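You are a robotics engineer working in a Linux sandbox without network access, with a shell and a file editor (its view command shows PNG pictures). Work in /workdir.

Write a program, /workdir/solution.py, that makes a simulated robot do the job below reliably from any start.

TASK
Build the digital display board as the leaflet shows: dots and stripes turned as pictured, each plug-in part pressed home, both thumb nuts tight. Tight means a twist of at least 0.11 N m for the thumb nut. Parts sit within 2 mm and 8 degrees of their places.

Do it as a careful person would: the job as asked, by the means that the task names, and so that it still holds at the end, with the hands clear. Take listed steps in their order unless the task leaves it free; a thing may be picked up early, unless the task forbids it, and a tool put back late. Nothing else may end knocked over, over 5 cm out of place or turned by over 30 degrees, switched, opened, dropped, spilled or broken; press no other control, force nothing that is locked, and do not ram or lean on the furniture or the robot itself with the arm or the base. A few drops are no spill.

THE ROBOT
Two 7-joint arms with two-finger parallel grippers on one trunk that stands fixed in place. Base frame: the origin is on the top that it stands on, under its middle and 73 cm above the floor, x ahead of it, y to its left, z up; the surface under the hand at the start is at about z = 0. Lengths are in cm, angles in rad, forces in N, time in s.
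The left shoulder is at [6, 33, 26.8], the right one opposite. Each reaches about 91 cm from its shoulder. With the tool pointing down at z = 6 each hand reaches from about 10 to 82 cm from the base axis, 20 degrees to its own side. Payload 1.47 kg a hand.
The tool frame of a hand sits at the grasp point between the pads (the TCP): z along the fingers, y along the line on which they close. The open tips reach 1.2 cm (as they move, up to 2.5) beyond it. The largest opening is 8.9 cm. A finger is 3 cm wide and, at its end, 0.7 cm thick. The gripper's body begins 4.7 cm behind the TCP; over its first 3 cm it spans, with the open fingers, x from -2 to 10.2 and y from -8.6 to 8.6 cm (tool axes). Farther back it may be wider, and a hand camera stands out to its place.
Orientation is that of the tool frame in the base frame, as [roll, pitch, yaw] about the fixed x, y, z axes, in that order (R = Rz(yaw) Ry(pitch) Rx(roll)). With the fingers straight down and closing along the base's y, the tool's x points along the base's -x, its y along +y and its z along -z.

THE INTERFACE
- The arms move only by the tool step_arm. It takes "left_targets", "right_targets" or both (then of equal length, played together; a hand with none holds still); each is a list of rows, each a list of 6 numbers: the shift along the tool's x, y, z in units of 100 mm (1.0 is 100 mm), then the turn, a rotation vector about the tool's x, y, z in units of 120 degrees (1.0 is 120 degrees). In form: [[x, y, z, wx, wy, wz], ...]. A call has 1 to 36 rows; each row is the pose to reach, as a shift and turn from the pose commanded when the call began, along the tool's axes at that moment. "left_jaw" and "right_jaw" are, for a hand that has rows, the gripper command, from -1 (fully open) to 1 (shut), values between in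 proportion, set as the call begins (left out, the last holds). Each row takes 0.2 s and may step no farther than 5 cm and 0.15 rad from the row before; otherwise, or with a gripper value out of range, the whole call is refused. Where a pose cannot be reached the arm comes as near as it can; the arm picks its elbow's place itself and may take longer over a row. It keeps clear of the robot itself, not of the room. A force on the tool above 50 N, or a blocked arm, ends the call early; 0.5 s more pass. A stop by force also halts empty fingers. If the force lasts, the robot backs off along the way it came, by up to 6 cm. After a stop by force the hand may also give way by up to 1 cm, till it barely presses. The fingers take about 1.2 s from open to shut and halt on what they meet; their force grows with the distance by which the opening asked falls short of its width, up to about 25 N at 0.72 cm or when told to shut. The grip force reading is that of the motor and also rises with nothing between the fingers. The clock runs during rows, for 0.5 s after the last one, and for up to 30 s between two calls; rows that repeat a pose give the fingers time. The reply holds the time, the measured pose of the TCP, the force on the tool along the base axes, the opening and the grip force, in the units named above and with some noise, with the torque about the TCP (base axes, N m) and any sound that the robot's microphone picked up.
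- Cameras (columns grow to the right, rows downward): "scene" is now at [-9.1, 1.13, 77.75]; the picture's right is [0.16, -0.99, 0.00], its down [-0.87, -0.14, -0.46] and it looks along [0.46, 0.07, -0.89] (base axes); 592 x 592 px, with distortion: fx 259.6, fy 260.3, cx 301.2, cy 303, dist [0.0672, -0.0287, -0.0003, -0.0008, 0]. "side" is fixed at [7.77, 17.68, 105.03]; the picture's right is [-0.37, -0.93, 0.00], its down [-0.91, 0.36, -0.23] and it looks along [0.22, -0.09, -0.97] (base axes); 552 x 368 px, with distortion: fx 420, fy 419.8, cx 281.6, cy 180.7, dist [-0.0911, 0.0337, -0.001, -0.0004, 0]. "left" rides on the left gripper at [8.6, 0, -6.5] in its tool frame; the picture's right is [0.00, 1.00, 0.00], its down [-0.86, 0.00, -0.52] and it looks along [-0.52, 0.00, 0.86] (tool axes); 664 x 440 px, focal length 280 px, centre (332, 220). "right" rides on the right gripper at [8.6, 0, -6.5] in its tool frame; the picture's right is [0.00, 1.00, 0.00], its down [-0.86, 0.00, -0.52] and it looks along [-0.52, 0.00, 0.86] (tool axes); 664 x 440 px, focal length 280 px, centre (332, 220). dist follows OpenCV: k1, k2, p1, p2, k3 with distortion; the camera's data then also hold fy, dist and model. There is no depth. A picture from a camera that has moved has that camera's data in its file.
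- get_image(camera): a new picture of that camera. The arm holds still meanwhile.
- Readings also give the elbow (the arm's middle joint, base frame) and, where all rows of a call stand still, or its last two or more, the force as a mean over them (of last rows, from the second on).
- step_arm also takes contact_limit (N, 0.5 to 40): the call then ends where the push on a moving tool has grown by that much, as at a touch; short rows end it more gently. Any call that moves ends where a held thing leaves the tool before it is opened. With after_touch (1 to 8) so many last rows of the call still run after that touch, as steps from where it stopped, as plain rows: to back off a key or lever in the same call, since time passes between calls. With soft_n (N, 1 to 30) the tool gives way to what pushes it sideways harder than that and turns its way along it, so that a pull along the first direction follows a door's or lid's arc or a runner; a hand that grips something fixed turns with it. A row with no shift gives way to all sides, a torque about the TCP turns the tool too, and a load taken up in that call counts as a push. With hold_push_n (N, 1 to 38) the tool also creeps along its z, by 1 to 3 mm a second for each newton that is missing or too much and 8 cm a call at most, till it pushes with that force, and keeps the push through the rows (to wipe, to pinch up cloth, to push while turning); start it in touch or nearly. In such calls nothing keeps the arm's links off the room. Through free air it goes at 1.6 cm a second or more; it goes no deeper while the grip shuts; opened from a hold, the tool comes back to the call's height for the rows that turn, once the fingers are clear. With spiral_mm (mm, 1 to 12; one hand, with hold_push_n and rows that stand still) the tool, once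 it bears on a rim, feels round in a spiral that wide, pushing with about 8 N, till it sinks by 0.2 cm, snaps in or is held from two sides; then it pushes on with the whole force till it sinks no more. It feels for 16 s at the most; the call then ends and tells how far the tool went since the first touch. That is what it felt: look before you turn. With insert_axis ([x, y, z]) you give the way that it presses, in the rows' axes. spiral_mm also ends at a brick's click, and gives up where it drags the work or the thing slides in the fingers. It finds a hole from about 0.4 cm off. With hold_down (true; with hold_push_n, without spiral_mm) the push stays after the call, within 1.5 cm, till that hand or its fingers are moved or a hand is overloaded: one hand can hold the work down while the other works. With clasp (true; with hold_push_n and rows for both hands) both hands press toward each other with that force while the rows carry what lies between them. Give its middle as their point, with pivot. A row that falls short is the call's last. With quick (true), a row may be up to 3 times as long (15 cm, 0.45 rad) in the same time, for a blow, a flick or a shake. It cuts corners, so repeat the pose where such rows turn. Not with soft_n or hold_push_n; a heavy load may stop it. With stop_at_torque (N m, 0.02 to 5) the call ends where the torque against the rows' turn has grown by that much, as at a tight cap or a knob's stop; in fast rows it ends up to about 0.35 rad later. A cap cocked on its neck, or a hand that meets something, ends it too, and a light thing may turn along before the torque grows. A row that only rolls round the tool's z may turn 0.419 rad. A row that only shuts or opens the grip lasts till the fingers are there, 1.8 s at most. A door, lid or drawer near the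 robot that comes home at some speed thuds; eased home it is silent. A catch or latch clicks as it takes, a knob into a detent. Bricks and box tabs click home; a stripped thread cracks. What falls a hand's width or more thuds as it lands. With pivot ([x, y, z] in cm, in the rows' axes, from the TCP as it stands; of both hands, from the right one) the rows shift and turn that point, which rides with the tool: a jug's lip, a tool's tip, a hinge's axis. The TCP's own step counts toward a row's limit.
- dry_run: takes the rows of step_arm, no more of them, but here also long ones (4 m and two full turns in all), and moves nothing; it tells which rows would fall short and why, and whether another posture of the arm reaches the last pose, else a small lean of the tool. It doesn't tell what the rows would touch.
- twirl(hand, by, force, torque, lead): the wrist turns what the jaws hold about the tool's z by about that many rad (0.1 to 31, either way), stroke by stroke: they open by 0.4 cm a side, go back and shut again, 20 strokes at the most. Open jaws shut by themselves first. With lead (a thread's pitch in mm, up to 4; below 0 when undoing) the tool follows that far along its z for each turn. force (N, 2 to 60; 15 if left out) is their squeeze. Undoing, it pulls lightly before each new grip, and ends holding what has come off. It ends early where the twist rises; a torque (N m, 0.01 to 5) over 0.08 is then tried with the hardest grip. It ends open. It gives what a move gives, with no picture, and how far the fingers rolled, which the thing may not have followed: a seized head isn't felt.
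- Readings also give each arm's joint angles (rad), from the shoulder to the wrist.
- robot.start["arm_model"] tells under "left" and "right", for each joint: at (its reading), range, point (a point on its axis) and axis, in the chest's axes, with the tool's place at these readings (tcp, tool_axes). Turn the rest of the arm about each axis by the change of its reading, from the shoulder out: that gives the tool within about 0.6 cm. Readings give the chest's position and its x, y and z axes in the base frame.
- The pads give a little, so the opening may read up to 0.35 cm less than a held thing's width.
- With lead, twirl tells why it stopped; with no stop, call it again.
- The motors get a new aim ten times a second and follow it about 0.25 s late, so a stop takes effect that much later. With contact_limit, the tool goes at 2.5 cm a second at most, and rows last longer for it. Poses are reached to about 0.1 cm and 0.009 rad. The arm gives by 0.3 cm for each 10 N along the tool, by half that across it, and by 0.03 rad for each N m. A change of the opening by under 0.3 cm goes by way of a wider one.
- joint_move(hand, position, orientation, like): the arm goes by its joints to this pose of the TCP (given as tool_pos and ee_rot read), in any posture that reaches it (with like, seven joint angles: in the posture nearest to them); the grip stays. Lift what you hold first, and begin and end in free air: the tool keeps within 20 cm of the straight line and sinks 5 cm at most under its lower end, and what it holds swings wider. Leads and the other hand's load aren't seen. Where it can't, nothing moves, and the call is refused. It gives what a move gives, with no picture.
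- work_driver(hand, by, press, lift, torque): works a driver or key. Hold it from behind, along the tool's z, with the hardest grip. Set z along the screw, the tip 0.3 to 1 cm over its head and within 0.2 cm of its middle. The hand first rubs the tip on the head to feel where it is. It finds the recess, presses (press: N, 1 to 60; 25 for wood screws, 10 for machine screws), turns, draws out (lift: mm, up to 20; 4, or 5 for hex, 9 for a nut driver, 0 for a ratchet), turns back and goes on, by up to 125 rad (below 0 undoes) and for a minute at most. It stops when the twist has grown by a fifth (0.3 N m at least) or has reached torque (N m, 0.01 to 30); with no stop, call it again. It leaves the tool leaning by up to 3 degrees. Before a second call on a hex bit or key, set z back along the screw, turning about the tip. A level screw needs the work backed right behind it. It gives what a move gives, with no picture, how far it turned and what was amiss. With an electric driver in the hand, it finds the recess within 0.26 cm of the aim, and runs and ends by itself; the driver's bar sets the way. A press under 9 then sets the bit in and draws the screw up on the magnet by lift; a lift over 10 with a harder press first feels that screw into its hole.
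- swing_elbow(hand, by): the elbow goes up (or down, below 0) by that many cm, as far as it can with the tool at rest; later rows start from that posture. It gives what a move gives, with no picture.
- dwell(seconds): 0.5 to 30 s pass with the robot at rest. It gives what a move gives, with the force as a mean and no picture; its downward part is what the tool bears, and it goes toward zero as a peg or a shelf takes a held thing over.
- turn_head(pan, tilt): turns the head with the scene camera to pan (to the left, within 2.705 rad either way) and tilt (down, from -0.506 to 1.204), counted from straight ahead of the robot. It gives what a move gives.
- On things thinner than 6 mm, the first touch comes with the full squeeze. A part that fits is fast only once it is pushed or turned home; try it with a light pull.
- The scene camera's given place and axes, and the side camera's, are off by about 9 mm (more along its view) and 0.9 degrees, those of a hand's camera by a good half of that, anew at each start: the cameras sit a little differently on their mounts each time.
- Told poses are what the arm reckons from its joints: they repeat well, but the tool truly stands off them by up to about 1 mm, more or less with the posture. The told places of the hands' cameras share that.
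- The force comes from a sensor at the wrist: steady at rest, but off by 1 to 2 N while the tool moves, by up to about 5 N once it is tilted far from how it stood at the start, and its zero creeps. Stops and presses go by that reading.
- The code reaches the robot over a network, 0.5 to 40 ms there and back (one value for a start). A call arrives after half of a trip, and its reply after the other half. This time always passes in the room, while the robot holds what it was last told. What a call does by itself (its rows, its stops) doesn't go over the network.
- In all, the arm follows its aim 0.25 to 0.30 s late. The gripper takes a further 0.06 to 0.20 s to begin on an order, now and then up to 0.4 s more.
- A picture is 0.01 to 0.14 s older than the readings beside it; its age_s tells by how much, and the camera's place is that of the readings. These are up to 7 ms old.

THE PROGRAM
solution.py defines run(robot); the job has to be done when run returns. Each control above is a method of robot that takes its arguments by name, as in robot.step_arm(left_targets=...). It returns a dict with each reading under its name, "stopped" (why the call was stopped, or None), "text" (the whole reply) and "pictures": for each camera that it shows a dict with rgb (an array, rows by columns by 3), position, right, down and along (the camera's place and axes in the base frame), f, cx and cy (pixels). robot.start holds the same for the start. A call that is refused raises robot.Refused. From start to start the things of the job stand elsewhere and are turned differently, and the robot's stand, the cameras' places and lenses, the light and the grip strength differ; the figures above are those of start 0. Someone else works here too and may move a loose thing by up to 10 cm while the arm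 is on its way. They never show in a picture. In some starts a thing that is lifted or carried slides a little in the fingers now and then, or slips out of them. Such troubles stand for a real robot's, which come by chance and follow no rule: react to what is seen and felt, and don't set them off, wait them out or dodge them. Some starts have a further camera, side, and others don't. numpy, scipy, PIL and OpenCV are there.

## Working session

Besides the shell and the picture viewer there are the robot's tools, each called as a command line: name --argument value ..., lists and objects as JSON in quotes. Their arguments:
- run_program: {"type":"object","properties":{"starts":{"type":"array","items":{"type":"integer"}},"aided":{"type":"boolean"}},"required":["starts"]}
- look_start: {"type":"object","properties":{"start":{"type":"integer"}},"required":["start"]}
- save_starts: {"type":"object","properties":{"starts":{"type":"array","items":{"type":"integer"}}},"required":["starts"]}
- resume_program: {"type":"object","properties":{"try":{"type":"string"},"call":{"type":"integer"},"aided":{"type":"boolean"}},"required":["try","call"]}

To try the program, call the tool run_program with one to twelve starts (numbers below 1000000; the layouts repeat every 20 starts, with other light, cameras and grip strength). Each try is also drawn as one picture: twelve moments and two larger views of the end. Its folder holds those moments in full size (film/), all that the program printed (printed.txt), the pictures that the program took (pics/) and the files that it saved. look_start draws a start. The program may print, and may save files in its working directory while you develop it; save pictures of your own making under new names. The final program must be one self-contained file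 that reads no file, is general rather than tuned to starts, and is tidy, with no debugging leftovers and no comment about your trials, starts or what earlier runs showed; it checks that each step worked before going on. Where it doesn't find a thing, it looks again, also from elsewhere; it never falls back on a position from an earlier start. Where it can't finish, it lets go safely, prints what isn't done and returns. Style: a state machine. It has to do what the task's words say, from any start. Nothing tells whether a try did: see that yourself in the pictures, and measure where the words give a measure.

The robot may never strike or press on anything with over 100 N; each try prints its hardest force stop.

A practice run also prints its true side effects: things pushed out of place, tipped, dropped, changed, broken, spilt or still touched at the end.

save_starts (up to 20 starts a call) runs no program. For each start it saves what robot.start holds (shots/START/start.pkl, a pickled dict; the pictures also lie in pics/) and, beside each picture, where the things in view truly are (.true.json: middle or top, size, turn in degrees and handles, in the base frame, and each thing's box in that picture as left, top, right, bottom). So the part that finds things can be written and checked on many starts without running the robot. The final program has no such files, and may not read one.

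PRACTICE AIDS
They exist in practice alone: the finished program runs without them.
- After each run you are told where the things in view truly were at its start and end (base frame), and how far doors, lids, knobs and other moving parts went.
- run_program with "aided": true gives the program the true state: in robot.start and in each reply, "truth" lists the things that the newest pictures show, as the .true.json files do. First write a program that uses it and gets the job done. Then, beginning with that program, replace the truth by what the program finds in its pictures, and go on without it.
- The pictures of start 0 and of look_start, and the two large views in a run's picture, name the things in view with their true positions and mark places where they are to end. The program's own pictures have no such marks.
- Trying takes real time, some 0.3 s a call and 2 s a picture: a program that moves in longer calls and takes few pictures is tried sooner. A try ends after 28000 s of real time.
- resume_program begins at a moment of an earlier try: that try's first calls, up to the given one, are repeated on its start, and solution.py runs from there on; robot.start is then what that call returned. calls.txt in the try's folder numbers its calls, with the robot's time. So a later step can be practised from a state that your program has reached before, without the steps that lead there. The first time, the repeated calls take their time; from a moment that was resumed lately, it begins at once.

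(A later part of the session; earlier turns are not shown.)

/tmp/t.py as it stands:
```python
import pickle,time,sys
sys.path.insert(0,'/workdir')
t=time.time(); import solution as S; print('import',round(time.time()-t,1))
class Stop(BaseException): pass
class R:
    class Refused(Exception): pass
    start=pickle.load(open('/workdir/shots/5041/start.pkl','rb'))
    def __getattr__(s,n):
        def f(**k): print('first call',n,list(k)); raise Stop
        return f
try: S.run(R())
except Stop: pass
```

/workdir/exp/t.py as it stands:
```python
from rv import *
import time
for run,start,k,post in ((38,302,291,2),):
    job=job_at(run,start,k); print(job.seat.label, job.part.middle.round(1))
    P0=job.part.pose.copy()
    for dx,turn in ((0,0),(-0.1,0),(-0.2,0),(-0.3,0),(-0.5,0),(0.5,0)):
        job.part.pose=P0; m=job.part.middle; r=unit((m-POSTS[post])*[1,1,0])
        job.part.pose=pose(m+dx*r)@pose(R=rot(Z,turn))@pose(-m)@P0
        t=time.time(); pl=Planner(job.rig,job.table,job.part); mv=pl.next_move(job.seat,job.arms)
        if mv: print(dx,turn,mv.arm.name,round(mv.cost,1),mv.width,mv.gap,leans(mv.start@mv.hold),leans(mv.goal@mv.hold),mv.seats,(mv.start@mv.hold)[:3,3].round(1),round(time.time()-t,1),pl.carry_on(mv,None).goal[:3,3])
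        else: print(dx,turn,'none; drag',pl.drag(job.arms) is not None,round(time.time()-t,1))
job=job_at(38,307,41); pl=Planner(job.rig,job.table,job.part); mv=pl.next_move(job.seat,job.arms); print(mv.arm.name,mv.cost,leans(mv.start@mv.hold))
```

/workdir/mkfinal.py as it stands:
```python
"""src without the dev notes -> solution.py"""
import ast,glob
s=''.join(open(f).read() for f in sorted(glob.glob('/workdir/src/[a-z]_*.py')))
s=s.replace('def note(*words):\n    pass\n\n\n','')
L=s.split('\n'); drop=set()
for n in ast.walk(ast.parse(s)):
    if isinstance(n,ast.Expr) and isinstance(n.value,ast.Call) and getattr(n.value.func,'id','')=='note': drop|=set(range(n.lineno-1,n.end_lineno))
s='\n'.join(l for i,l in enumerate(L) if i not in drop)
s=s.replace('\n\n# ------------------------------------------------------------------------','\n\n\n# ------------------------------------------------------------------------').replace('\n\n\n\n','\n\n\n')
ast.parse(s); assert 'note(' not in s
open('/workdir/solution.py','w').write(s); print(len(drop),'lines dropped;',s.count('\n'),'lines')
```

```bash
cd /workdir && python3 mkfinal.py && python3 /tmp/t.py; awk 'length>140' solution.py | wc -l; wc -l solution.py; grep -nE "PICK|DRAG|^!!|force|stop" runs/053_start11/log.txt | tail -30
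```

```text
15 lines dropped; 3123 lines
import 0.6
first call step_arm ['right_targets']
0
3123 solution.py
158:   #119 737 st l4 jaw=-1.0 p=[24.05,-11.21,7.35] F=[0.0,-0.3,0.4] w=8.88  stops so far: 1, the hardest at 50 N 
160:   #121 738 st l4  p=[14.96,-11.71,7.33] F=[0.4,-0.2,0.6] w=8.88  stops so far: 1, the hardest at 50 N 
164:[31] call 122 PICK pane left cost 4.4 w 4.2 gap 0.45 -87/0/0 > 90/0/0 seats=True at [ 18.4 -17.2   0. ]
165:   #123 740 st l3 jaw=-0.15 p=[18.39,-17.25,7.11] F=[-0.3,-0.2,0.4] w=5.08  stops so far: 1, the hardest at 50 N 
166:   #124 742 st l8 lim=6 p=[18.42,-17.24,4.57] F=[0.3,-0.4,0.9] w=5.08  stops so far: 1, the hardest at 50 N 
167:   #125 744 st l3  p=[18.42,-17.25,4.59] F=[0.1,-0.3,0.7] w=5.08  stops so far: 1, the hardest at 50 N 
170:   #127 746 st l10 lim=4 p=[18.4,-17.17,2.32] F=[0.0,-0.5,0.9] w=5.08  stops so far: 1, the hardest at 50 N 
171:   #128 748 st l2 jaw=1.0 p=[18.38,-17.3,2.68] F=[-1.3,-0.6,7.7] w=0.0  stops so far: 1, the hardest at 50 N 
172:!! pane: the fingers shut to 0.0 cm instead of 4.2
174:   #129 750 dw l0 sec=1.5 p=[18.38,-17.3,2.68] F=[-1.3,-0.6,7.5] w=0.0  stops so far: 1, the hardest at 50 N 
175:   #130 752 st l2 jaw=0.9 p=[18.4,-17.26,2.7] F=[-0.2,-0.6,1.0] w=0.0  stops so far: 1, the hardest at 50 N 
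176:   #131 753 st l4  p=[18.41,-17.16,2.99] F=[-0.1,-0.6,1.0] w=0.4 row 3: the held thing left the tool stops so far: 1, the hardest at 50 N 
177:   #132 754 st l3  p=[18.41,-17.09,11.0] F=[0.0,-0.8,0.7] w=0.4  stops so far: 1, the hardest at 50 N 
180:   #133 756 jo l0 dq=0.05 p=[22.61,-11.37,10.97] F=[0.3,-0.4,0.6] w=0.4  stops so far: 1, the hardest at 50 N 
181:   #134 758 st l4 jaw=-1.0 p=[22.57,-11.42,7.32] F=[0.0,-0.7,0.4] w=8.88  stops so far: 1, the hardest at 50 N 
183:   #136 759 st l4  p=[13.62,-11.89,7.38] F=[-0.1,-0.3,0.3] w=8.88  stops so far: 1, the hardest at 50 N 
187:[36] call 137 PICK pane left cost 4.1 w 4.2 gap 0.45 -90/0/0 > 90/0/0 seats=True at [ 20.  -17.2  -0. ]
188:   #138 762 st l4 jaw=-0.15 p=[20.05,-17.22,7.08] F=[0.1,-0.1,0.5] w=5.08  stops so far: 1, the hardest at 50 N 
189:   #139 764 st l8 lim=6 p=[20.03,-17.25,4.53] F=[0.1,-0.4,0.5] w=5.08  stops so far: 1, the hardest at 50 N 
190:   #140 765 st l3  p=[20.03,-17.26,4.54] F=[-0.2,-0.7,0.5] w=5.08  stops so far: 1, the hardest at 50 N 
193:   #142 768 st l10 lim=4 p=[19.96,-17.31,2.29] F=[-0.1,-0.2,0.6] w=5.08  stops so far: 1, the hardest at 50 N 
194:   #143 770 st l2 jaw=1.0 p=[19.99,-17.28,2.43] F=[-0.6,0.8,4.8] w=4.2  stops so far: 1, the hardest at 50 N 
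196:   #144 772 st l7  p=[19.97,-17.21,4.86] F=[0.0,-0.4,-0.2] w=4.2  stops so far: 1, the hardest at 50 N 
198:   #145 777 st l25  p=[35.06,0.63,11.0] F=[0.1,-0.5,-0.1] w=4.2  stops so far: 1, the hardest at 50 N SWING 0.08 [1.18, 0.06, -0.34, 2.34, 0.03, 0.74, 2.11] -> [1.094, 0.065, -0.258, 2.339, 0.028, 0.74, 2.119]
199:   #146 779 st l4  p=[36.4,2.24,7.54] F=[0.0,-0.3,0.4] w=4.2  stops so far: 1, the hardest at 50 N SWING 0.09 [1.08, 0.14, -0.28, 2.37, 0.07, 0.64, 2.3] -> [1.168, 0.141, -0.374, 2.374, 0.089, 0.639, 2.283]
201:   #148 780 st l5  p=[36.32,2.17,7.3] F=[0.2,-0.7,0.4] w=4.2  stops so far: 1, the hardest at 50 N 
202:   #149 787 st l32 lim=4 p=[36.38,2.21,5.69] F=[0.2,-0.4,1.4] w=4.2 row 31: touch stops so far: 1, the hardest at 50 N 
204:   #150 788 st l2 jaw=-0.04 p=[36.38,2.21,5.69] F=[0.2,-0.4,0.3] w=4.64  stops so far: 1, the hardest at 50 N 
205:   #151 790 st l5  p=[36.35,2.21,8.25] F=[-0.2,-0.4,0.1] w=4.64  stops so far: 1, the hardest at 50 N 
209:cpu {'PLAN': 4, 'DRAG': 0, 'INSPECT': 3, 'PICK': 1, 'LIFT': 0, 'UNLOAD': 6, 'RECOVER': 1, 'CHOOSE': 1, 'SEARCH': 6, 'SEAT': 0, 'VERIFY': 0}
```

```bash
cd /workdir && grep -n "stops so far" runs/053_start11/log.txt | head -2; n=$(grep -n "stops so far" runs/053_start11/log.txt | head -1 | cut -d: -f1); sed -n "$((n-22)),$((n+8))p" runs/053_start11/log.txt | cut -c1-200
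```

```text
148:   #113 727 st l2 jaw=1.0 p=[19.87,-17.1,2.77] F=[1.3,-0.5,5.2] w=2.12 row 2: the force on the tool passed its limit at 50 N (the readings are from after the stop) stops so far: 1, the hardest at 50 N 
151:   #114 729 dw l0 sec=1.5 p=[19.88,-17.05,2.7] F=[1.5,-0.2,4.8] w=0.0  stops so far: 1, the hardest at 50 N 
[23] call 96 CHOOSE pane 
[24] call 96 INSPECT pane 
   #97 704 jo r0 dq=0.02 p=[28.6,-17.56,15.43] F=[0.3,-0.5,0.2] w=0.0   
   #98 705 jo r0 dq=0.02 p=[32.13,-25.81,18.88] F=[0.4,-0.4,0.0] w=0.0   
   #99 706 jo r0 dq=0.00 p=[32.5,-34.39,22.46] F=[0.3,-0.2,0.3] w=0.0   
   #100 708 jo r0 dq=0.01 p=[29.97,-42.09,25.95] F=[0.5,-0.4,0.0] w=0.0   
   #101 709 jo l0 dq=0.01 p=[38.17,25.41,23.9] F=[0.0,-0.2,0.4] w=0.0   
   #102 711 jo l0 dq=0.02 p=[37.2,6.46,18.92] F=[0.0,0.0,0.6] w=0.0   
   #103 714 jo l0 dq=0.02 p=[24.12,-11.13,11.0] F=[0.6,-0.8,0.2] w=0.0   
   #104 716 st l4 jaw=-1.0 p=[24.08,-11.06,7.32] F=[0.2,0.0,0.5] w=8.84   
   #105 pic 14 left e=[0.02 0.06 0.02] [0 1 2]
   #106 718 st l4  p=[15.06,-11.66,7.27] F=[-0.1,-0.4,0.6] w=8.84   
   #107 pic 15 left e=[-0.02 -0.06 -0.03] [-2 -2 -5]
  . review pane -> pane [ 19.79 -17.     0.12] up 1.00 yaw 93 m 2.1 s 0.76 l 0 moved [-0.08 -0.14  0.  ]
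[25] call 107 PLAN pane 
[26] call 107 PICK pane left cost 4.1 w 4.2 gap 0.45 -87/0/0 > 90/0/0 seats=True at [ 19.8 -17.   -0. ]
   #108 720 st l4 jaw=-0.15 p=[19.91,-16.97,7.1] F=[0.2,-0.5,0.9] w=5.16   
   #109 722 st l8 lim=6 p=[19.86,-16.98,4.61] F=[0.0,-0.5,0.4] w=5.16   
   #110 723 st l3  p=[19.86,-16.99,4.62] F=[0.2,-0.3,0.2] w=5.16   
   #111 pic 16 left e=[0.07 0.01 0.06] [-2 -2  0]
  . track [0.04 0.05 0.  ] m 1.8 s 0.90
   #112 726 st l10 lim=4 p=[19.74,-16.91,2.35] F=[-0.3,-0.4,0.9] w=5.16   
   #113 727 st l2 jaw=1.0 p=[19.87,-17.1,2.77] F=[1.3,-0.5,5.2] w=2.12 row 2: the force on the tool passed its limit at 50 N (the readings are from after the stop) stops so far: 1, the hardest at 50 N
!! pane: the fingers shut to 2.1 cm instead of 4.2
[27] call 113 RECOVER pane 
   #114 729 dw l0 sec=1.5 p=[19.88,-17.05,2.7] F=[1.5,-0.2,4.8] w=0.0  stops so far: 1, the hardest at 50 N 
   #115 730 st l2 jaw=0.9 p=[19.85,-17.03,2.72] F=[0.0,-0.2,1.3] w=0.0  stops so far: 1, the hardest at 50 N 
   #116 732 st l4  p=[19.82,-16.96,2.93] F=[0.1,-0.8,0.6] w=0.4 row 3: the held thing left the tool stops so far: 1, the hardest at 50 N 
   #117 733 st l3  p=[19.83,-16.95,11.05] F=[0.4,-0.5,0.2] w=0.4  stops so far: 1, the hardest at 50 N 
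[28] call 117 CHOOSE pane 
[29] call 117 INSPECT pane 
```

run_program --starts '[816,817,818,819,820,821,822,823,824,825,826,827]'

```text
start 816: the program ran to its end; ended at 2099 s after 1110 calls; force stops 0; side effects: none; picture: runs/054_start816/film.png
truly, at the start (base frame, cm): coin cell middle [19.8, -38.6, 2.0], turned -90.0 degrees; white spacer middle [9.0, -11.2, 0.9], turned -59.0 degrees; white spacer middle [40.1, -46.9, 0.9], turned 89.0 degrees; red window pane middle [28.8, -33.2, 2.1], turned -90.0 degrees; digit module middle [29.6, 5.7, 0.7], turned -66.0 degrees; digit module middle [33.9, -5.8, 0.7], turned -107.0 degrees; digit module middle [27.7, 33.1, 0.7], turned -55.0 degrees; digit module middle [12.3, 12.8, 0.7], turned 160.0 degrees; colon module middle [35.5, 30.1, 0.7], turned -80.0 degrees; long chip middle [36.9, 16.4, 0.5], turned 64.0 degrees; short chip middle [6.2, -5.9, 0.5], turned -21.0 degrees; blue capacitor middle [15.0, 23.8, 0.7], turned -98.0 degrees; brown capacitor middle [10.8, -19.4, 0.5], turned 164.0 degrees; orange relay middle [33.9, -13.3, 1.0], turned 176.0 degrees; buzzer module middle [15.1, -20.4, 0.8], turned -54.0 degrees; white fuse middle [19.7, -33.7, 2.0], turned -90.0 degrees
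truly, at the end (base frame, cm): coin cell middle [18.7, -11.2, 2.6], turned 90.0 degrees; white spacer middle [26.2, -15.7, 2.4], turned 86.0 degrees; white spacer middle [26.3, 0.2, 2.4], turned -79.0 degrees; red window pane middle [26.3, -7.8, 3.4], turned -91.0 degrees; digit module middle [26.3, -5.6, 2.4], turned -90.0 degrees; digit module middle [26.3, -12.9, 2.4], turned -91.0 degrees; digit module middle [26.3, -10.0, 2.4], turned -90.0 degrees; digit module middle [26.3, -2.6, 2.4], turned -90.0 degrees; colon module middle [26.3, -7.8, 2.4], turned -90.0 degrees; long chip middle [21.8, -2.6, 2.2], turned -90.0 degrees; short chip middle [21.8, -7.4, 2.1], turned -90.0 degrees; blue capacitor middle [21.8, -11.2, 3.0], turned -89.0 degrees; brown capacitor middle [21.8, -14.6, 2.7], turned -91.0 degrees; orange relay middle [18.7, -1.0, 2.7], turned 90.0 degrees; buzzer module middle [18.7, -4.3, 2.4], turned -90.0 degrees; white fuse middle [18.7, -7.7, 2.4], turned 90.0 degrees
The board is built.

start 817: the program ran to its end; ended at 2280 s after 1147 calls; force stops 0; side effects: none; picture: runs/054_start817/film.png
truly, at the start (base frame, cm): coin cell middle [21.3, -30.8, 2.0], turned -106.0 degrees; white spacer middle [47.2, -2.9, 0.9], turned -91.0 degrees; white spacer middle [23.9, -17.3, 1.9], turned 96.0 degrees; red window pane middle [31.4, -28.2, 2.1], turned -106.0 degrees; digit module middle [43.6, 39.9, 0.7], turned -13.0 degrees; digit module middle [30.5, 38.9, 0.7], turned 23.0 degrees; digit module middle [32.4, 14.8, 0.9], turned -174.0 degrees; digit module middle [43.5, 25.0, 0.7], turned -91.0 degrees; colon module middle [20.4, 9.4, 0.7], turned 97.0 degrees; long chip middle [42.5, 32.1, 1.1],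 turned 32.0 degrees; short chip middle [45.8, 6.4, 0.5], turned 27.0 degrees; blue capacitor middle [35.3, 38.6, 0.7], turned -9.0 degrees; brown capacitor middle [34.7, 27.5, 2.2], turned -177.0 degrees; orange relay middle [23.3, 24.7, 1.0], turned -55.0 degrees; buzzer module middle [22.1, 33.3, 0.8], turned 58.0 degrees; white fuse middle [22.6, -26.1, 2.0], turned -106.0 degrees
truly, at the end (base frame, cm): coin cell middle [28.7, -1.3, 2.5], turned -90.0 degrees; white spacer middle [36.4, -5.7, 2.4], turned -156.0 degrees; white spacer middle [36.4, 10.1, 2.4], turned -91.0 degrees; red window pane middle [36.3, 2.2, 3.4], turned -90.0 degrees; digit module middle [36.3, 7.3, 2.4], turned -90.0 degrees; digit module middle [36.3, -2.8, 2.4], turned -90.0 degrees; digit module middle [36.3, 4.4, 2.4], turned -90.0 degrees; digit module middle [36.3, 0.0, 2.4], turned -90.0 degrees; colon module middle [36.3, 2.2, 2.4], turned 90.0 degrees; long chip middle [31.8, 7.4, 2.2], turned -90.0 degrees; short chip middle [31.8, 2.6, 2.1], turned -90.0 degrees; blue capacitor middle [31.8, -1.2, 3.0], turned -89.0 degrees; brown capacitor middle [31.8, -4.6, 2.7], turned -89.0 degrees; orange relay middle [28.7, 9.0, 2.7], turned -90.0 degrees; buzzer module middle [28.7, 5.6, 2.4], turned 90.0 degrees; white fuse middle [28.7, 2.2, 2.4], turned -90.0 degrees
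digit 3: the part slipped out of the fingers
brown capacitor: the part had to be pried loose, and needs a new grip
buzzer: the pins point the wrong way for this grip
The board is built.

start 818: the program ran to its end; ended at 1774 s after 900 calls; force stops 0; side effects: none; picture: runs/054_start818/film.png
truly, at the start (base frame, cm): coin cell middle [29.8, -38.6, 2.0], turned -90.0 degrees; white spacer middle [30.2, -42.2, 1.9], turned -138.0 degrees; white spacer middle [48.0, -10.7, 0.9], turned -59.0 degrees; red window pane middle [38.8, -33.3, 2.1], turned -90.0 degrees; digit module middle [31.0, 31.6, 0.7], turned 124.0 degrees; digit module middle [21.3, 6.2, 0.7], turned -114.0 degrees; digit module middle [41.9, 3.0, 0.7], turned -12.0 degrees; digit module middle [25.5, 24.0, 0.7], turned 81.0 degrees; colon module middle [24.0, 19.4, 0.7], turned -27.0 degrees; long chip middle [34.3, 12.7, 1.5], turned 24.0 degrees; short chip middle [10.2, -0.9, 0.5], turned -177.0 degrees; blue capacitor middle [24.6, -6.1, 0.6], turned 44.0 degrees; brown capacitor middle [34.8, -22.3, 0.5], turned 179.0 degrees; orange relay middle [45.8, 16.9, 1.0], turned 114.0 degrees; buzzer module middle [47.5, 22.0, 0.8], turned -162.0 degrees; white fuse middle [29.7, -33.7, 2.0], turned -90.0 degrees
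truly, at the end (base frame, cm): coin cell middle [28.7, -11.3, 2.5], turned 90.0 degrees; white spacer middle [36.3, -15.6, 2.4], turned -167.0 degrees; white spacer middle [36.3, 0.2, 2.4], turned 49.0 degrees; red window pane middle [36.3, -7.7, 3.4], turned -90.0 degrees; digit module middle [36.3, -9.9, 2.4], turned -90.0 degrees; digit module middle [36.3, -2.7, 2.4], turned -90.0 degrees; digit module middle [36.3, -5.6, 2.4], turned -90.0 degrees; digit module middle [36.3, -12.9, 2.4], turned -90.0 degrees; colon module middle [36.3, -7.7, 2.4], turned 90.0 degrees; long chip middle [31.8, -2.6, 2.2], turned -90.0 degrees; short chip middle [31.8, -7.4, 2.1], turned -90.0 degrees; blue capacitor middle [31.8, -11.1, 3.0], turned -90.0 degrees; brown capacitor middle [31.8, -14.5, 2.7], turned -89.0 degrees; orange relay middle [28.7, -1.0, 2.7], turned -90.0 degrees; buzzer module middle [28.7, -4.4, 2.4], turned 90.0 degrees; white fuse middle [28.7, -7.8, 2.4], turned -90.0 degrees
The board is built.

start 819: the program ran to its end; ended at 2231 s after 1141 calls; force stops 0; side effects: none; picture: runs/054_start819/film.png
truly, at the start (base frame, cm): coin cell middle [19.8, -37.4, 2.0], turned -101.0 degrees; white spacer middle [51.1, -28.4, 0.9], turned -64.0 degrees; white spacer middle [21.5, -11.2, 0.9], turned -156.0 degrees; red window pane middle [29.7, -33.9, 2.1], turned -101.0 degrees; digit module middle [30.7, 31.7, 0.7], turned -40.0 degrees; digit module middle [44.5, -3.7, 0.7], turned 175.0 degrees; digit module middle [37.1, 32.1, 0.7], turned -71.0 degrees; digit module middle [35.7, 6.1, 0.7], turned 6.0 degrees; colon module middle [24.6, -1.5, 0.7], turned -173.0 degrees; long chip middle [16.5, 2.3, 0.5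], turned 14.0 degrees; short chip middle [18.7, 6.5, 0.5], turned 34.0 degrees; blue capacitor middle [39.1, 28.2, 0.6], turned -98.0 degrees; brown capacitor middle [40.7, -11.9, 0.5], turned -2.0 degrees; orange relay middle [42.5, 23.3, 1.0], turned -167.0 degrees; buzzer module middle [26.0, 29.6, 0.8], turned 40.0 degrees; white fuse middle [20.7, -32.6, 2.0], turned -101.0 degrees
truly, at the end (base frame, cm): coin cell middle [28.7, -11.2, 2.6], turned 90.0 degrees; white spacer middle [36.4, -15.7, 2.4], turned 171.0 degrees; white spacer middle [36.3, 0.1, 2.4], turned 28.0 degrees; red window pane middle [36.3, -7.8, 3.4], turned -90.0 degrees; digit module middle [36.3, -10.0, 2.4], turned -90.0 degrees; digit module middle [36.3, -2.7, 2.4], turned -90.0 degrees; digit module middle [36.3, -5.6, 2.4], turned -90.0 degrees; digit module middle [36.3, -12.9, 2.4], turned -90.0 degrees; colon module middle [36.3, -7.8, 2.4], turned -89.0 degrees; long chip middle [31.8, -2.6, 2.2], turned -90.0 degrees; short chip middle [31.8, -7.4, 2.1], turned -90.0 degrees; blue capacitor middle [31.8, -11.2, 3.0], turned -90.0 degrees; brown capacitor middle [31.8, -14.6, 2.7], turned -91.0 degrees; orange relay middle [28.7, -1.0, 2.7], turned 90.0 degrees; buzzer module middle [28.7, -4.4, 2.4], turned -90.0 degrees; white fuse middle [28.7, -8.0, 2.4], turned 90.0 degrees
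long chip: the part slipped out of the fingers
brown capacitor: the part slipped out of the fingers
brown capacitor: the left arm did not get through: stopped in row 1 (left hand): the held thing left the tool; the commanded pose is now the measured one
buzzer: the pins point the wrong way for this grip
The board is built.

start 820: the program ran to its end; ended at 1570 s after 794 calls; force stops 0; side effects: none; picture: runs/054_start820/film.png
truly, at the start (base frame, cm): coin cell middle [29.8, -28.6, 2.0], turned -90.0 degrees; white spacer middle [18.3, 11.7, 0.9], turned -7.0 degrees; white spacer middle [11.2, -3.2, 0.9], turned -91.0 degrees; red window pane middle [38.8, -23.2, 2.1], turned -90.0 degrees; digit module middle [40.1, 38.7, 0.7], turned 132.0 degrees; digit module middle [30.6, 32.3, 1.8], turned 131.0 degrees; digit module middle [31.3, 44.1, 0.7], turned 129.0 degrees; digit module middle [22.3, 16.5, 0.7], turned 103.0 degrees; colon module middle [46.2, 40.4, 0.7], turned 153.0 degrees; long chip middle [19.3, 21.4, 0.5], turned -153.0 degrees; short chip middle [44.6, 12.5, 0.5], turned 86.0 degrees; blue capacitor middle [25.1, 36.6, 0.7], turned -178.0 degrees; brown capacitor middle [23.9, 9.3, 0.5], turned 118.0 degrees; orange relay middle [31.7, 37.8, 1.0], turned 57.0 degrees; buzzer module middle [45.2, 5.3, 0.8], turned -37.0 degrees; white fuse middle [29.7, -23.7, 2.0], turned -90.0 degrees
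truly, at the end (base frame, cm): coin cell middle [28.7, -1.3, 2.6], turned -90.0 degrees; white spacer middle [36.3, -5.6, 2.4], turned -173.0 degrees; red window pane middle [36.2, 2.2, 3.4], turned -90.0 degrees; digit module middle [36.3, -2.9, 2.4], turned -90.0 degrees; digit module middle [36.3, 0.0, 2.4], turned -90.0 degrees; digit module middle [36.3, 4.4, 2.4], turned -90.0 degrees; digit module middle [36.3, 7.4, 2.4], turned -90.0 degrees; colon module middle [36.3, 2.2, 2.4], turned 90.0 degrees; long chip middle [31.8, 7.5, 2.2], turned -90.0 degrees; short chip middle [31.8, 2.7, 2.1], turned -90.0 degrees; blue capacitor middle [31.8, -1.2, 3.0], turned -90.0 degrees; brown capacitor middle [31.8, -4.5, 2.7], turned -91.0 degrees; orange relay middle [28.7, 9.0, 2.7], turned 90.0 degrees; buzzer module middle [28.7, 5.6, 2.4], turned 90.0 degrees; white fuse middle [28.7, 2.2, 2.4], turned -90.0 degrees; red button cap middle [28.7, -3.8, 2.5], turned 69.0 degrees
buzzer: the pins point the wrong way for this grip
The board is built.

start 821: the program ran to its end; ended at 1883 s after 952 calls; force stops 0; side effects: none; picture: runs/054_start821/film.png
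truly, at the start (base frame, cm): coin cell middle [24.8, -33.6, 2.0], turned -90.0 degrees; white spacer middle [26.0, -38.8, 0.9], turned -79.0 degrees; white spacer middle [29.4, -42.0, 0.9], turned 77.0 degrees; red window pane middle [33.8, -28.2, 2.1], turned -90.0 degrees; digit module middle [34.1, 33.9, 0.7], turned 66.0 degrees; digit module middle [40.3, 33.0, 0.7], turned -16.0 degrees; digit module middle [40.5, -4.2, 0.7], turned -143.0 degrees; digit module middle [20.7, 24.7, 0.8], turned 116.0 degrees; colon module middle [23.4, 10.5, 0.7], turned -121.0 degrees; long chip middle [35.5, 11.7, 0.8], turned -37.0 degrees; short chip middle [17.5, -8.7, 0.5], turned 46.0 degrees; blue capacitor middle [17.3, 10.0, 0.6], turned 128.0 degrees; brown capacitor middle [14.4, 20.2, 0.5], turned -10.0 degrees; orange relay middle [43.6, 21.7, 1.0], turned 55.0 degrees; buzzer module middle [18.5, 16.6, 0.8], turned 12.0 degrees; white fuse middle [24.7, -28.7, 2.0], turned -90.0 degrees
truly, at the end (base frame, cm): coin cell middle [23.7, -6.2, 2.5], turned -90.0 degrees; white spacer middle [31.2, -10.7, 2.4], turned -123.0 degrees; white spacer middle [31.2, 5.2, 2.4], turned -112.0 degrees; red window pane middle [31.2, -2.7, 3.4], turned -90.0 degrees; digit module middle [31.3, -0.6, 2.4], turned -90.0 degrees; digit module middle [31.3, -5.0, 2.4], turned -90.0 degrees; digit module middle [31.3, 2.3, 2.4], turned -90.0 degrees; digit module middle [31.3, -7.8, 2.4], turned -90.0 degrees; colon module middle [31.3, -2.8, 2.4], turned 90.0 degrees; long chip middle [26.8, 2.4, 2.2], turned -90.0 degrees; short chip middle [26.8, -2.4, 2.1], turned -90.0 degrees; blue capacitor middle [26.8, -6.2, 3.0], turned -90.0 degrees; brown capacitor middle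 [26.8, -9.6, 2.7], turned -90.0 degrees; orange relay middle [23.7, 4.0, 2.7], turned -90.0 degrees; buzzer module middle [23.7, 0.6, 2.4], turned -90.0 degrees; white fuse middle [23.7, -2.8, 2.4], turned -90.0 degrees
yellow cap: the left arm finds no free way to [ 17.9 -19.    7.7]
The board is built.

start 822: the program ran to its end; ended at 2931 s after 1675 calls; force stops 0; side effects: none; picture: runs/054_start822/film.png
truly, at the start (base frame, cm): coin cell middle [19.8, -38.6, 2.0], turned -90.0 degrees; white spacer middle [33.5, -9.0, 0.9], turned -105.0 degrees; white spacer middle [33.6, -20.2, 0.9], turned -118.0 degrees; red window pane middle [28.8, -33.2, 2.1], turned -90.0 degrees; digit module middle [11.8, 13.6, 0.7], turned -40.0 degrees; digit module middle [32.7, 10.0, 0.9], turned -173.0 degrees; digit module middle [23.8, 14.2, 1.8], turned -176.0 degrees; digit module middle [30.5, 29.4, 0.7], turned 174.0 degrees; colon module middle [17.5, 32.2, 0.7], turned -112.0 degrees; long chip middle [39.4, 18.7, 0.5], turned -15.0 degrees; short chip middle [13.3, 6.9, 0.5], turned -94.0 degrees; blue capacitor middle [25.0, 28.1, 0.7], turned 84.0 degrees; brown capacitor middle [19.0, -22.3, 0.5], turned 62.0 degrees; orange relay middle [14.3, 19.2, 0.8], turned 59.0 degrees; buzzer module middle [35.5, 4.1, 0.8], turned 94.0 degrees; white fuse middle [19.7, -33.7, 2.0], turned -90.0 degrees
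truly, at the end (base frame, cm): coin cell middle [18.7, -11.2, 2.6], turned 90.0 degrees; white spacer middle [26.3, -15.7, 2.4], turned -166.0 degrees; white spacer middle [26.3, 0.1, 2.4], turned 5.0 degrees; red window pane middle [26.3, -7.7, 3.4], turned -90.0 degrees; digit module middle [26.3, -9.9, 2.4], turned -90.0 degrees; digit module middle [26.3, -12.9, 2.4], turned -90.0 degrees; digit module middle [26.3, -2.7, 2.4], turned -90.0 degrees; digit module middle [26.3, -5.6, 2.4], turned -90.0 degrees; colon module middle [26.3, -7.8, 2.4], turned 90.0 degrees; long chip middle [21.8, -2.6, 2.2], turned -90.0 degrees; short chip middle [21.8, -7.4, 2.1], turned -90.0 degrees; blue capacitor middle [21.8, -11.2, 3.0], turned -90.0 degrees; brown capacitor middle [21.8, -14.5, 2.7], turned -91.0 degrees; orange relay middle [18.7, -1.0, 2.7], turned -90.0 degrees; buzzer module middle [18.7, -4.4, 2.4], turned -90.0 degrees; white fuse middle [18.7, -7.8, 2.4], turned 90.0 degrees
brown capacitor: the part slipped out of the fingers
brown capacitor: the left arm did not take its posture: stopped (left hand): the held thing left the tool; the commanded pose is now the measured one
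brown capacitor: no brown capacitor is in sight
brown capacitor: the pins point the wrong way for this grip
buzzer: the pins point the wrong way for this grip
buzzer: the pins point the wrong way for this grip
buzzer: the pins point the wrong way for this grip
buzzer: the pins point the wrong way for this grip
relay: the part slipped out of the fingers
relay: the left arm did not get through: stopped in row 1 (left hand): the held thing left the tool; the commanded pose is now the measured one
The board is built.

start 823: the program ran to its end; ended at 1788 s after 903 calls; force stops 0; side effects: none; picture: runs/054_start823/film.png
truly, at the start (base frame, cm): coin cell middle [19.5, -40.9, 2.0], turned -93.0 degrees; white spacer middle [41.9, -26.2, 0.9], turned 58.0 degrees; white spacer middle [40.0, -31.4, 0.9], turned -131.0 degrees; red window pane middle [28.8, -36.0, 2.1], turned -93.0 degrees; digit module middle [28.1, 21.8, 1.8], turned -40.0 degrees; digit module middle [43.0, -0.4, 0.7], turned -9.0 degrees; digit module middle [21.4, 4.2, 0.7], turned 91.0 degrees; digit module middle [22.2, -4.5, 0.7], turned -155.0 degrees; colon module middle [43.3, 6.1, 0.7], turned -29.0 degrees; long chip middle [36.5, 36.1, 0.5], turned 41.0 degrees; short chip middle [13.2, 16.9, 0.5], turned -46.0 degrees; blue capacitor middle [24.1, 11.1, 0.6], turned 75.0 degrees; brown capacitor middle [42.9, 12.3, 0.5], turned 97.0 degrees; orange relay middle [22.9, 26.4, 1.0], turned 29.0 degrees; buzzer module middle [46.2, -18.1, 0.8], turned 142.0 degrees; white fuse middle [19.7, -36.0, 2.0], turned -93.0 degrees
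truly, at the end (base frame, cm): coin cell middle [28.7, -11.2, 2.6], turned 90.0 degrees; white spacer middle [36.3, 0.1, 2.4], turned -134.0 degrees; white spacer middle [36.3, -15.6, 2.4], turned -122.0 degrees; red window pane middle [36.3, -7.8, 3.4], turned -90.0 degrees; digit module middle [36.3, -12.9, 2.4], turned -90.0 degrees; digit module middle [36.3, -2.7, 2.4], turned -90.0 degrees; digit module middle [36.3, -10.0, 2.4], turned -90.0 degrees; digit module middle [36.3, -5.6, 2.4], turned -90.0 degrees; colon module middle [36.3, -7.8, 2.4], turned 91.0 degrees; long chip middle [31.8, -2.6, 2.2], turned -90.0 degrees; short chip middle [31.8, -7.3, 2.1], turned -90.0 degrees; blue capacitor middle [31.8, -11.1, 3.0], turned -90.0 degrees; brown capacitor middle [31.8, -14.6, 2.7], turned -91.0 degrees; orange relay middle [28.7, -1.0, 2.7], turned -90.0 degrees; buzzer module middle [28.7, -4.4, 2.4], turned -90.0 degrees; white fuse middle [28.7, -7.8, 2.4], turned -90.0 degrees
The board is built.

start 824: the program ran to its end; ended at 1794 s after 922 calls; force stops 0; side effects: none; picture: runs/054_start824/film.png
truly, at the start (base frame, cm): coin cell middle [32.1, -34.5, 2.0], turned -89.0 degrees; white spacer middle [29.0, -41.8, 0.9], turned 47.0 degrees; white spacer middle [16.6, -2.1, 0.9], turned -39.0 degrees; red window pane middle [41.0, -28.9, 2.1], turned -89.0 degrees; digit module middle [24.3, 15.9, 0.9], turned -163.0 degrees; digit module middle [43.8, 18.9, 0.7], turned -71.0 degrees; digit module middle [40.3, 34.0, 0.7], turned -86.0 degrees; digit module middle [20.5, 9.8, 0.7], turned -114.0 degrees; colon module middle [34.3, 32.4, 0.5], turned 73.0 degrees; long chip middle [46.6, 11.1, 0.5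], turned -157.0 degrees; short chip middle [44.2, 27.4, 0.5], turned -108.0 degrees; blue capacitor middle [30.3, 36.6, 0.6], turned 62.0 degrees; brown capacitor middle [47.8, -12.3, 0.5], turned -67.0 degrees; orange relay middle [29.7, 11.9, 1.0], turned 179.0 degrees; buzzer module middle [27.5, 32.3, 0.6], turned -120.0 degrees; white fuse middle [31.9, -29.6, 2.0], turned -89.0 degrees
truly, at the end (base frame, cm): coin cell middle [28.7, -6.3, 2.6], turned 90.0 degrees; white spacer middle [36.3, 5.1, 2.4], turned -136.0 degrees; white spacer middle [36.3, -10.7, 2.4], turned 66.0 degrees; red window pane middle [36.3, -2.8, 3.4], turned -90.0 degrees; digit module middle [36.3, -7.8, 2.4], turned -90.0 degrees; digit module middle [36.3, -5.0, 2.4], turned -90.0 degrees; digit module middle [36.3, -0.6, 2.4], turned -90.0 degrees; digit module middle [36.3, 2.3, 2.4], turned -90.0 degrees; colon module middle [36.3, -2.8, 2.4], turned 90.0 degrees; long chip middle [31.8, 2.4, 2.2], turned -90.0 degrees; short chip middle [31.8, -2.4, 2.1], turned -90.0 degrees; blue capacitor middle [31.8, -6.2, 3.0], turned -90.0 degrees; brown capacitor middle [31.8, -9.5, 2.7], turned -90.0 degrees; orange relay middle [28.7, 4.0, 2.7], turned 90.0 degrees; buzzer module middle [28.7, 0.6, 2.4], turned -90.0 degrees; white fuse middle [28.7, -2.8, 2.4], turned 90.0 degrees
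brown capacitor: the left arm finds no free way to [31.3 -7.5  8.2]
The board is built.

start 825: the program ran to its end; ended at 1678 s after 819 calls; force stops 0; side effects: none; picture: runs/054_start825/film.png
truly, at the start (base frame, cm): coin cell middle [22.6, -29.4, 2.0], turned -69.0 degrees; white spacer middle [18.1, -36.8, 0.9], turned -73.0 degrees; white spacer middle [48.0, 3.1, 0.9], turned 129.0 degrees; red window pane middle [29.2, -21.2, 2.1], turned -69.0 degrees; digit module middle [43.6, 20.0, 0.7], turned 5.0 degrees; digit module middle [29.1, 43.2, 0.7], turned 87.0 degrees; digit module middle [43.3, 33.8, 0.7], turned -101.0 degrees; digit module middle [31.4, 16.5, 0.7], turned -107.0 degrees; colon module middle [21.5, 27.5, 0.7], turned -127.0 degrees; long chip middle [23.0, 6.4, 0.5], turned -21.0 degrees; short chip middle [44.0, 29.0, 0.5], turned 158.0 degrees; blue capacitor middle [27.1, 25.8, 1.4], turned -101.0 degrees; brown capacitor middle [44.8, 43.0, 0.5], turned -25.0 degrees; orange relay middle [41.3, 15.4, 1.0], turned -16.0 degrees; buzzer module middle [42.6, -2.5, 0.8], turned -96.0 degrees; white fuse middle [20.9, -24.8, 2.0], turned -69.0 degrees
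truly, at the end (base frame, cm): coin cell middle [28.7, -1.3, 2.5], turned -90.0 degrees; white spacer middle [36.3, -5.7, 2.4], turned 78.0 degrees; white spacer middle [36.3, 10.1, 2.4], turned -155.0 degrees; red window pane middle [36.3, 2.2, 3.4], turned 90.0 degrees; digit module middle [36.3, 4.4, 2.4], turned -90.0 degrees; digit module middle [36.3, 7.3, 2.4], turned -90.0 degrees; digit module middle [36.3, 0.0, 2.4], turned -90.0 degrees; digit module middle [36.3, -2.9, 2.4], turned -90.0 degrees; colon module middle [36.3, 2.2, 2.4], turned 90.0 degrees; long chip middle [31.8, 7.4, 2.2], turned -90.0 degrees; short chip middle [31.8, 2.6, 2.1], turned -90.0 degrees; blue capacitor middle [31.8, -1.2, 3.0], turned -90.0 degrees; brown capacitor middle [31.8, -4.6, 2.7], turned -90.0 degrees; orange relay middle [28.7, 9.0, 2.7], turned 90.0 degrees; buzzer module middle [28.7, 5.6, 2.4], turned 90.0 degrees; white fuse middle [28.7, 2.2, 2.4], turned -90.0 degrees
The board is built.

start 826: the program ran to its end; ended at 2214 s after 1181 calls; force stops 0; side effects: none; picture: runs/054_start826/film.png
truly, at the start (base frame, cm): coin cell middle [29.8, -33.6, 2.0], turned -90.0 degrees; white spacer middle [43.3, 9.0, 0.9], turned 133.0 degrees; white spacer middle [13.9, -10.0, 0.9], turned 32.0 degrees; red window pane middle [38.8, -28.2, 2.1], turned -90.0 degrees; digit module middle [22.2, 12.5, 0.7], turned -121.0 degrees; digit module middle [23.6, 21.4, 0.7], turned 125.0 degrees; digit module middle [38.5, 35.2, 0.7], turned -8.0 degrees; digit module middle [28.0, -15.5, 0.7], turned 74.0 degrees; colon module middle [43.6, 24.8, 0.7], turned -50.0 degrees; long chip middle [46.9, -0.4, 0.5], turned -134.0 degrees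; short chip middle [21.4, 0.3, 0.5], turned -93.0 degrees; blue capacitor middle [45.2, 30.4, 0.6], turned 48.0 degrees; brown capacitor middle [25.9, 26.9, 0.5], turned 158.0 degrees; orange relay middle [34.4, 33.7, 1.0], turned -178.0 degrees; buzzer module middle [45.4, 4.8, 0.8], turned -146.0 degrees; white fuse middle [29.7, -28.7, 2.0], turned -90.0 degrees
truly, at the end (base frame, cm): coin cell middle [28.7, -6.2, 2.6], turned -89.0 degrees; white spacer middle [36.2, 5.2, 2.4], turned -71.0 degrees; white spacer middle [36.3, -10.6, 2.4], turned 43.0 degrees; red window pane middle [36.3, -2.7, 3.4], turned -90.0 degrees; digit module middle [36.3, -0.6, 2.4], turned -90.0 degrees; digit module middle [36.3, -7.8, 2.4], turned -90.0 degrees; digit module middle [36.3, -4.9, 2.4], turned -90.0 degrees; digit module middle [36.3, 2.3, 2.4], turned -90.0 degrees; colon module middle [36.3, -2.7, 2.4], turned 91.0 degrees; long chip middle [31.8, 2.4, 2.2], turned -90.0 degrees; short chip middle [31.8, -2.4, 2.1], turned -89.0 degrees; blue capacitor middle [31.8, -6.2, 3.0], turned -90.0 degrees; brown capacitor middle [31.8, -9.5, 2.7], turned -91.0 degrees; orange relay middle [28.7, 4.0, 2.7], turned 90.0 degrees; buzzer module middle [28.7, 0.6, 2.4], turned -90.0 degrees; white fuse middle [28.7, -2.9, 2.4], turned 90.0 degrees
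digit 4: the part slipped out of the fingers
digit 4: the right arm finds no free way to [19.   6.9  7.3]
brown capacitor: the part slipped out of the fingers
brown capacitor: the left arm did not get through: stopped in row 1 (left hand): the held thing left the tool; the commanded pose is now the measured one
brown capacitor: the pins point the wrong way for this grip
brown capacitor: the part slipped out of the fingers
buzzer: the pins point the wrong way for this grip
right nut: the part slipped out of the fingers
right nut: the right arm did not get through: stopped in row 1 (right hand): the held thing left the tool; the commanded pose is now the measured one
The board is built.

start 827: the program ran to its end; ended at 2148 s after 1115 calls; force stops 0; side effects: none; picture: runs/054_start827/film.png
truly, at the start (base frame, cm): coin cell middle [23.7, -41.9, 2.0], turned -89.0 degrees; white spacer middle [35.2, -13.9, 0.9], turned 10.0 degrees; white spacer middle [6.9, -8.7, 0.9], turned -138.0 degrees; red window pane middle [32.6, -36.4, 2.1], turned -89.0 degrees; digit module middle [33.8, 13.5, 0.7], turned 98.0 degrees; digit module middle [17.0, 5.5, 0.7], turned -70.0 degrees; digit module middle [34.4, 21.5, 0.7], turned -37.0 degrees; digit module middle [16.0, 11.2, 0.7], turned -173.0 degrees; colon module middle [28.9, 7.1, 0.7], turned 94.0 degrees; long chip middle [7.5, 15.1, 0.5], turned 107.0 degrees; short chip middle [13.6, 26.1, 0.5], turned -12.0 degrees; blue capacitor middle [32.9, 6.7, 0.7], turned -76.0 degrees; brown capacitor middle [34.9, -20.4, 0.5], turned 106.0 degrees; orange relay middle [19.6, 25.4, 2.0], turned -158.0 degrees; buzzer module middle [21.3, -19.7, 0.8], turned 22.0 degrees; white fuse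 middle [23.6, -37.0, 2.0], turned -89.0 degrees
truly, at the end (base frame, cm): coin cell middle [18.7, -11.3, 2.5], turned 90.0 degrees; white spacer middle [26.3, -15.6, 2.4], turned 28.0 degrees; red window pane middle [26.2, -7.7, 3.4], turned -90.0 degrees; digit module middle [26.3, -9.9, 2.4], turned -90.0 degrees; digit module middle [26.3, -5.5, 2.4], turned -90.0 degrees; digit module middle [26.3, -12.8, 2.4], turned -90.0 degrees; digit module middle [26.3, -2.6, 2.4], turned -90.0 degrees; colon module middle [26.3, -7.7, 2.4], turned -90.0 degrees; long chip middle [21.8, -2.6, 2.2], turned -90.0 degrees; short chip middle [21.8, -7.4, 2.1], turned -90.0 degrees; blue capacitor middle [21.8, -11.1, 3.0], turned -90.0 degrees; brown capacitor middle [21.8, -14.6, 2.7], turned -89.0 degrees; orange relay middle [18.7, -0.9, 2.7], turned -90.0 degrees; buzzer module middle [18.7, -4.4, 2.4], turned 90.0 degrees; white fuse middle [18.7, -7.8, 2.4], turned 90.0 degrees; red button cap middle [18.7, -13.8, 2.5], turned -50.0 degrees
long chip: the left arm finds no free way to [ 8.  15.2  7.5]
short chip: the left arm finds no free way to [17.3 24.2  7.8]
right spacer: the right arm finds no free way to [  2.4 -14.4   7.3]
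right nut: the part slipped out of the fingers
The board is built.
```

```bash
cd /workdir && cat exp/ends.py | head -40; python3 exp/ends.py 054 816 817 818 819 820 821 822 823 824 825 826 827; ls runs/054_start820 runs/054_start820/film; grep -i -c twirl runs/054_start8*/calls.txt
```

```text
"""dev: crops of the board in the last close-ups of a run (works without logs)"""
import sys,glob,os,json,re,cv2,numpy as np
run=int(sys.argv[1]); starts=[int(x) for x in sys.argv[2:]]
def pics(s):
    d=f'/workdir/runs/{run:03d}_start{s}'
    return sorted(glob.glob(d+'/pics/*.png'),key=lambda f:int(os.path.basename(f).split('_')[0]))
BY={}
tiles=[]
for s in starts:
    fs=[f for f in pics(s) if f.endswith(('left.png','right.png'))][-9:]
    # board centre: from the layout's saved truth
    T=json.load(open(glob.glob(f'/workdir/shots/{s%20}/pics/*scene.true.json')[0])) if 0 else None
    best=None
    for f in fs:
        im=cv2.imread(f); hsv=cv2.cvtColor(im,cv2.COLOR_BGR2HSV)
        g=((hsv[...,0]>55)&(hsv[...,0]<90)&(hsv[...,1]>80)&(hsv[...,2]>30)).astype(np.uint8)
        g=cv2.morphologyEx(g,cv2.MORPH_CLOSE,np.ones((15,15)))
        n,l,st,c=cv2.connectedComponentsWithStats(g)
        if n<2: continue
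        k=1+st[1:,4].argmax(); x,y,w,h,a=st[k]
        sc=a*(0.5 if x<2 or y<2 or x+w>662 or y+h>438 else 1)*(1 if f in fs[-6:] else 0.01)
        if best is None or sc>best[0]: best=(sc,im,x,y,w,h,f)
    _,im,x,y,w,h,f=best; cx,cy=x+w/2,y+h/2; k=min(520/(w+30),330/(h+30))
    M=np.array([[k,0,260-k*cx],[0,k,165-k*cy]]); t=cv2.warpAffine(im,M,(520,330),flags=cv2.INTER_CUBIC)
    t=(255*(t/255)**0.75).astype(np.uint8); cv2.putText(t,f'{s} {os.path.basename(f)}',(4,16),0,.5,(0,255,255),1); tiles.append(t)
while len(tiles)%3: tiles.append(np.zeros_like(tiles[0]))
cv2.imwrite('/workdir/v/ends.png',np.vstack([np.hstack(tiles[i:i+3]) for i in range(0,len(tiles),3)]))
runs/054_start820:
calls.txt
film
film.png
pics
printed.txt
solution.py

runs/054_start820/film:
00_0s.png
01_37s.png
02_85s.png
03_155s.png
04_243s.png
05_343s.png
06_527s.png
07_726s.png
08_898s.png
09_1051s.png
10_1316s.png
11_1570s.png
runs/054_start816/calls.txt:6
runs/054_start817/calls.txt:6
runs/054_start818/calls.txt:6
runs/054_start819/calls.txt:6
runs/054_start820/calls.txt:6
runs/054_start821/calls.txt:6
runs/054_start822/calls.txt:5
runs/054_start823/calls.txt:6
runs/054_start824/calls.txt:6
runs/054_start825/calls.txt:5
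runs/054_start826/calls.txt:6
runs/054_start827/calls.txt:6
```

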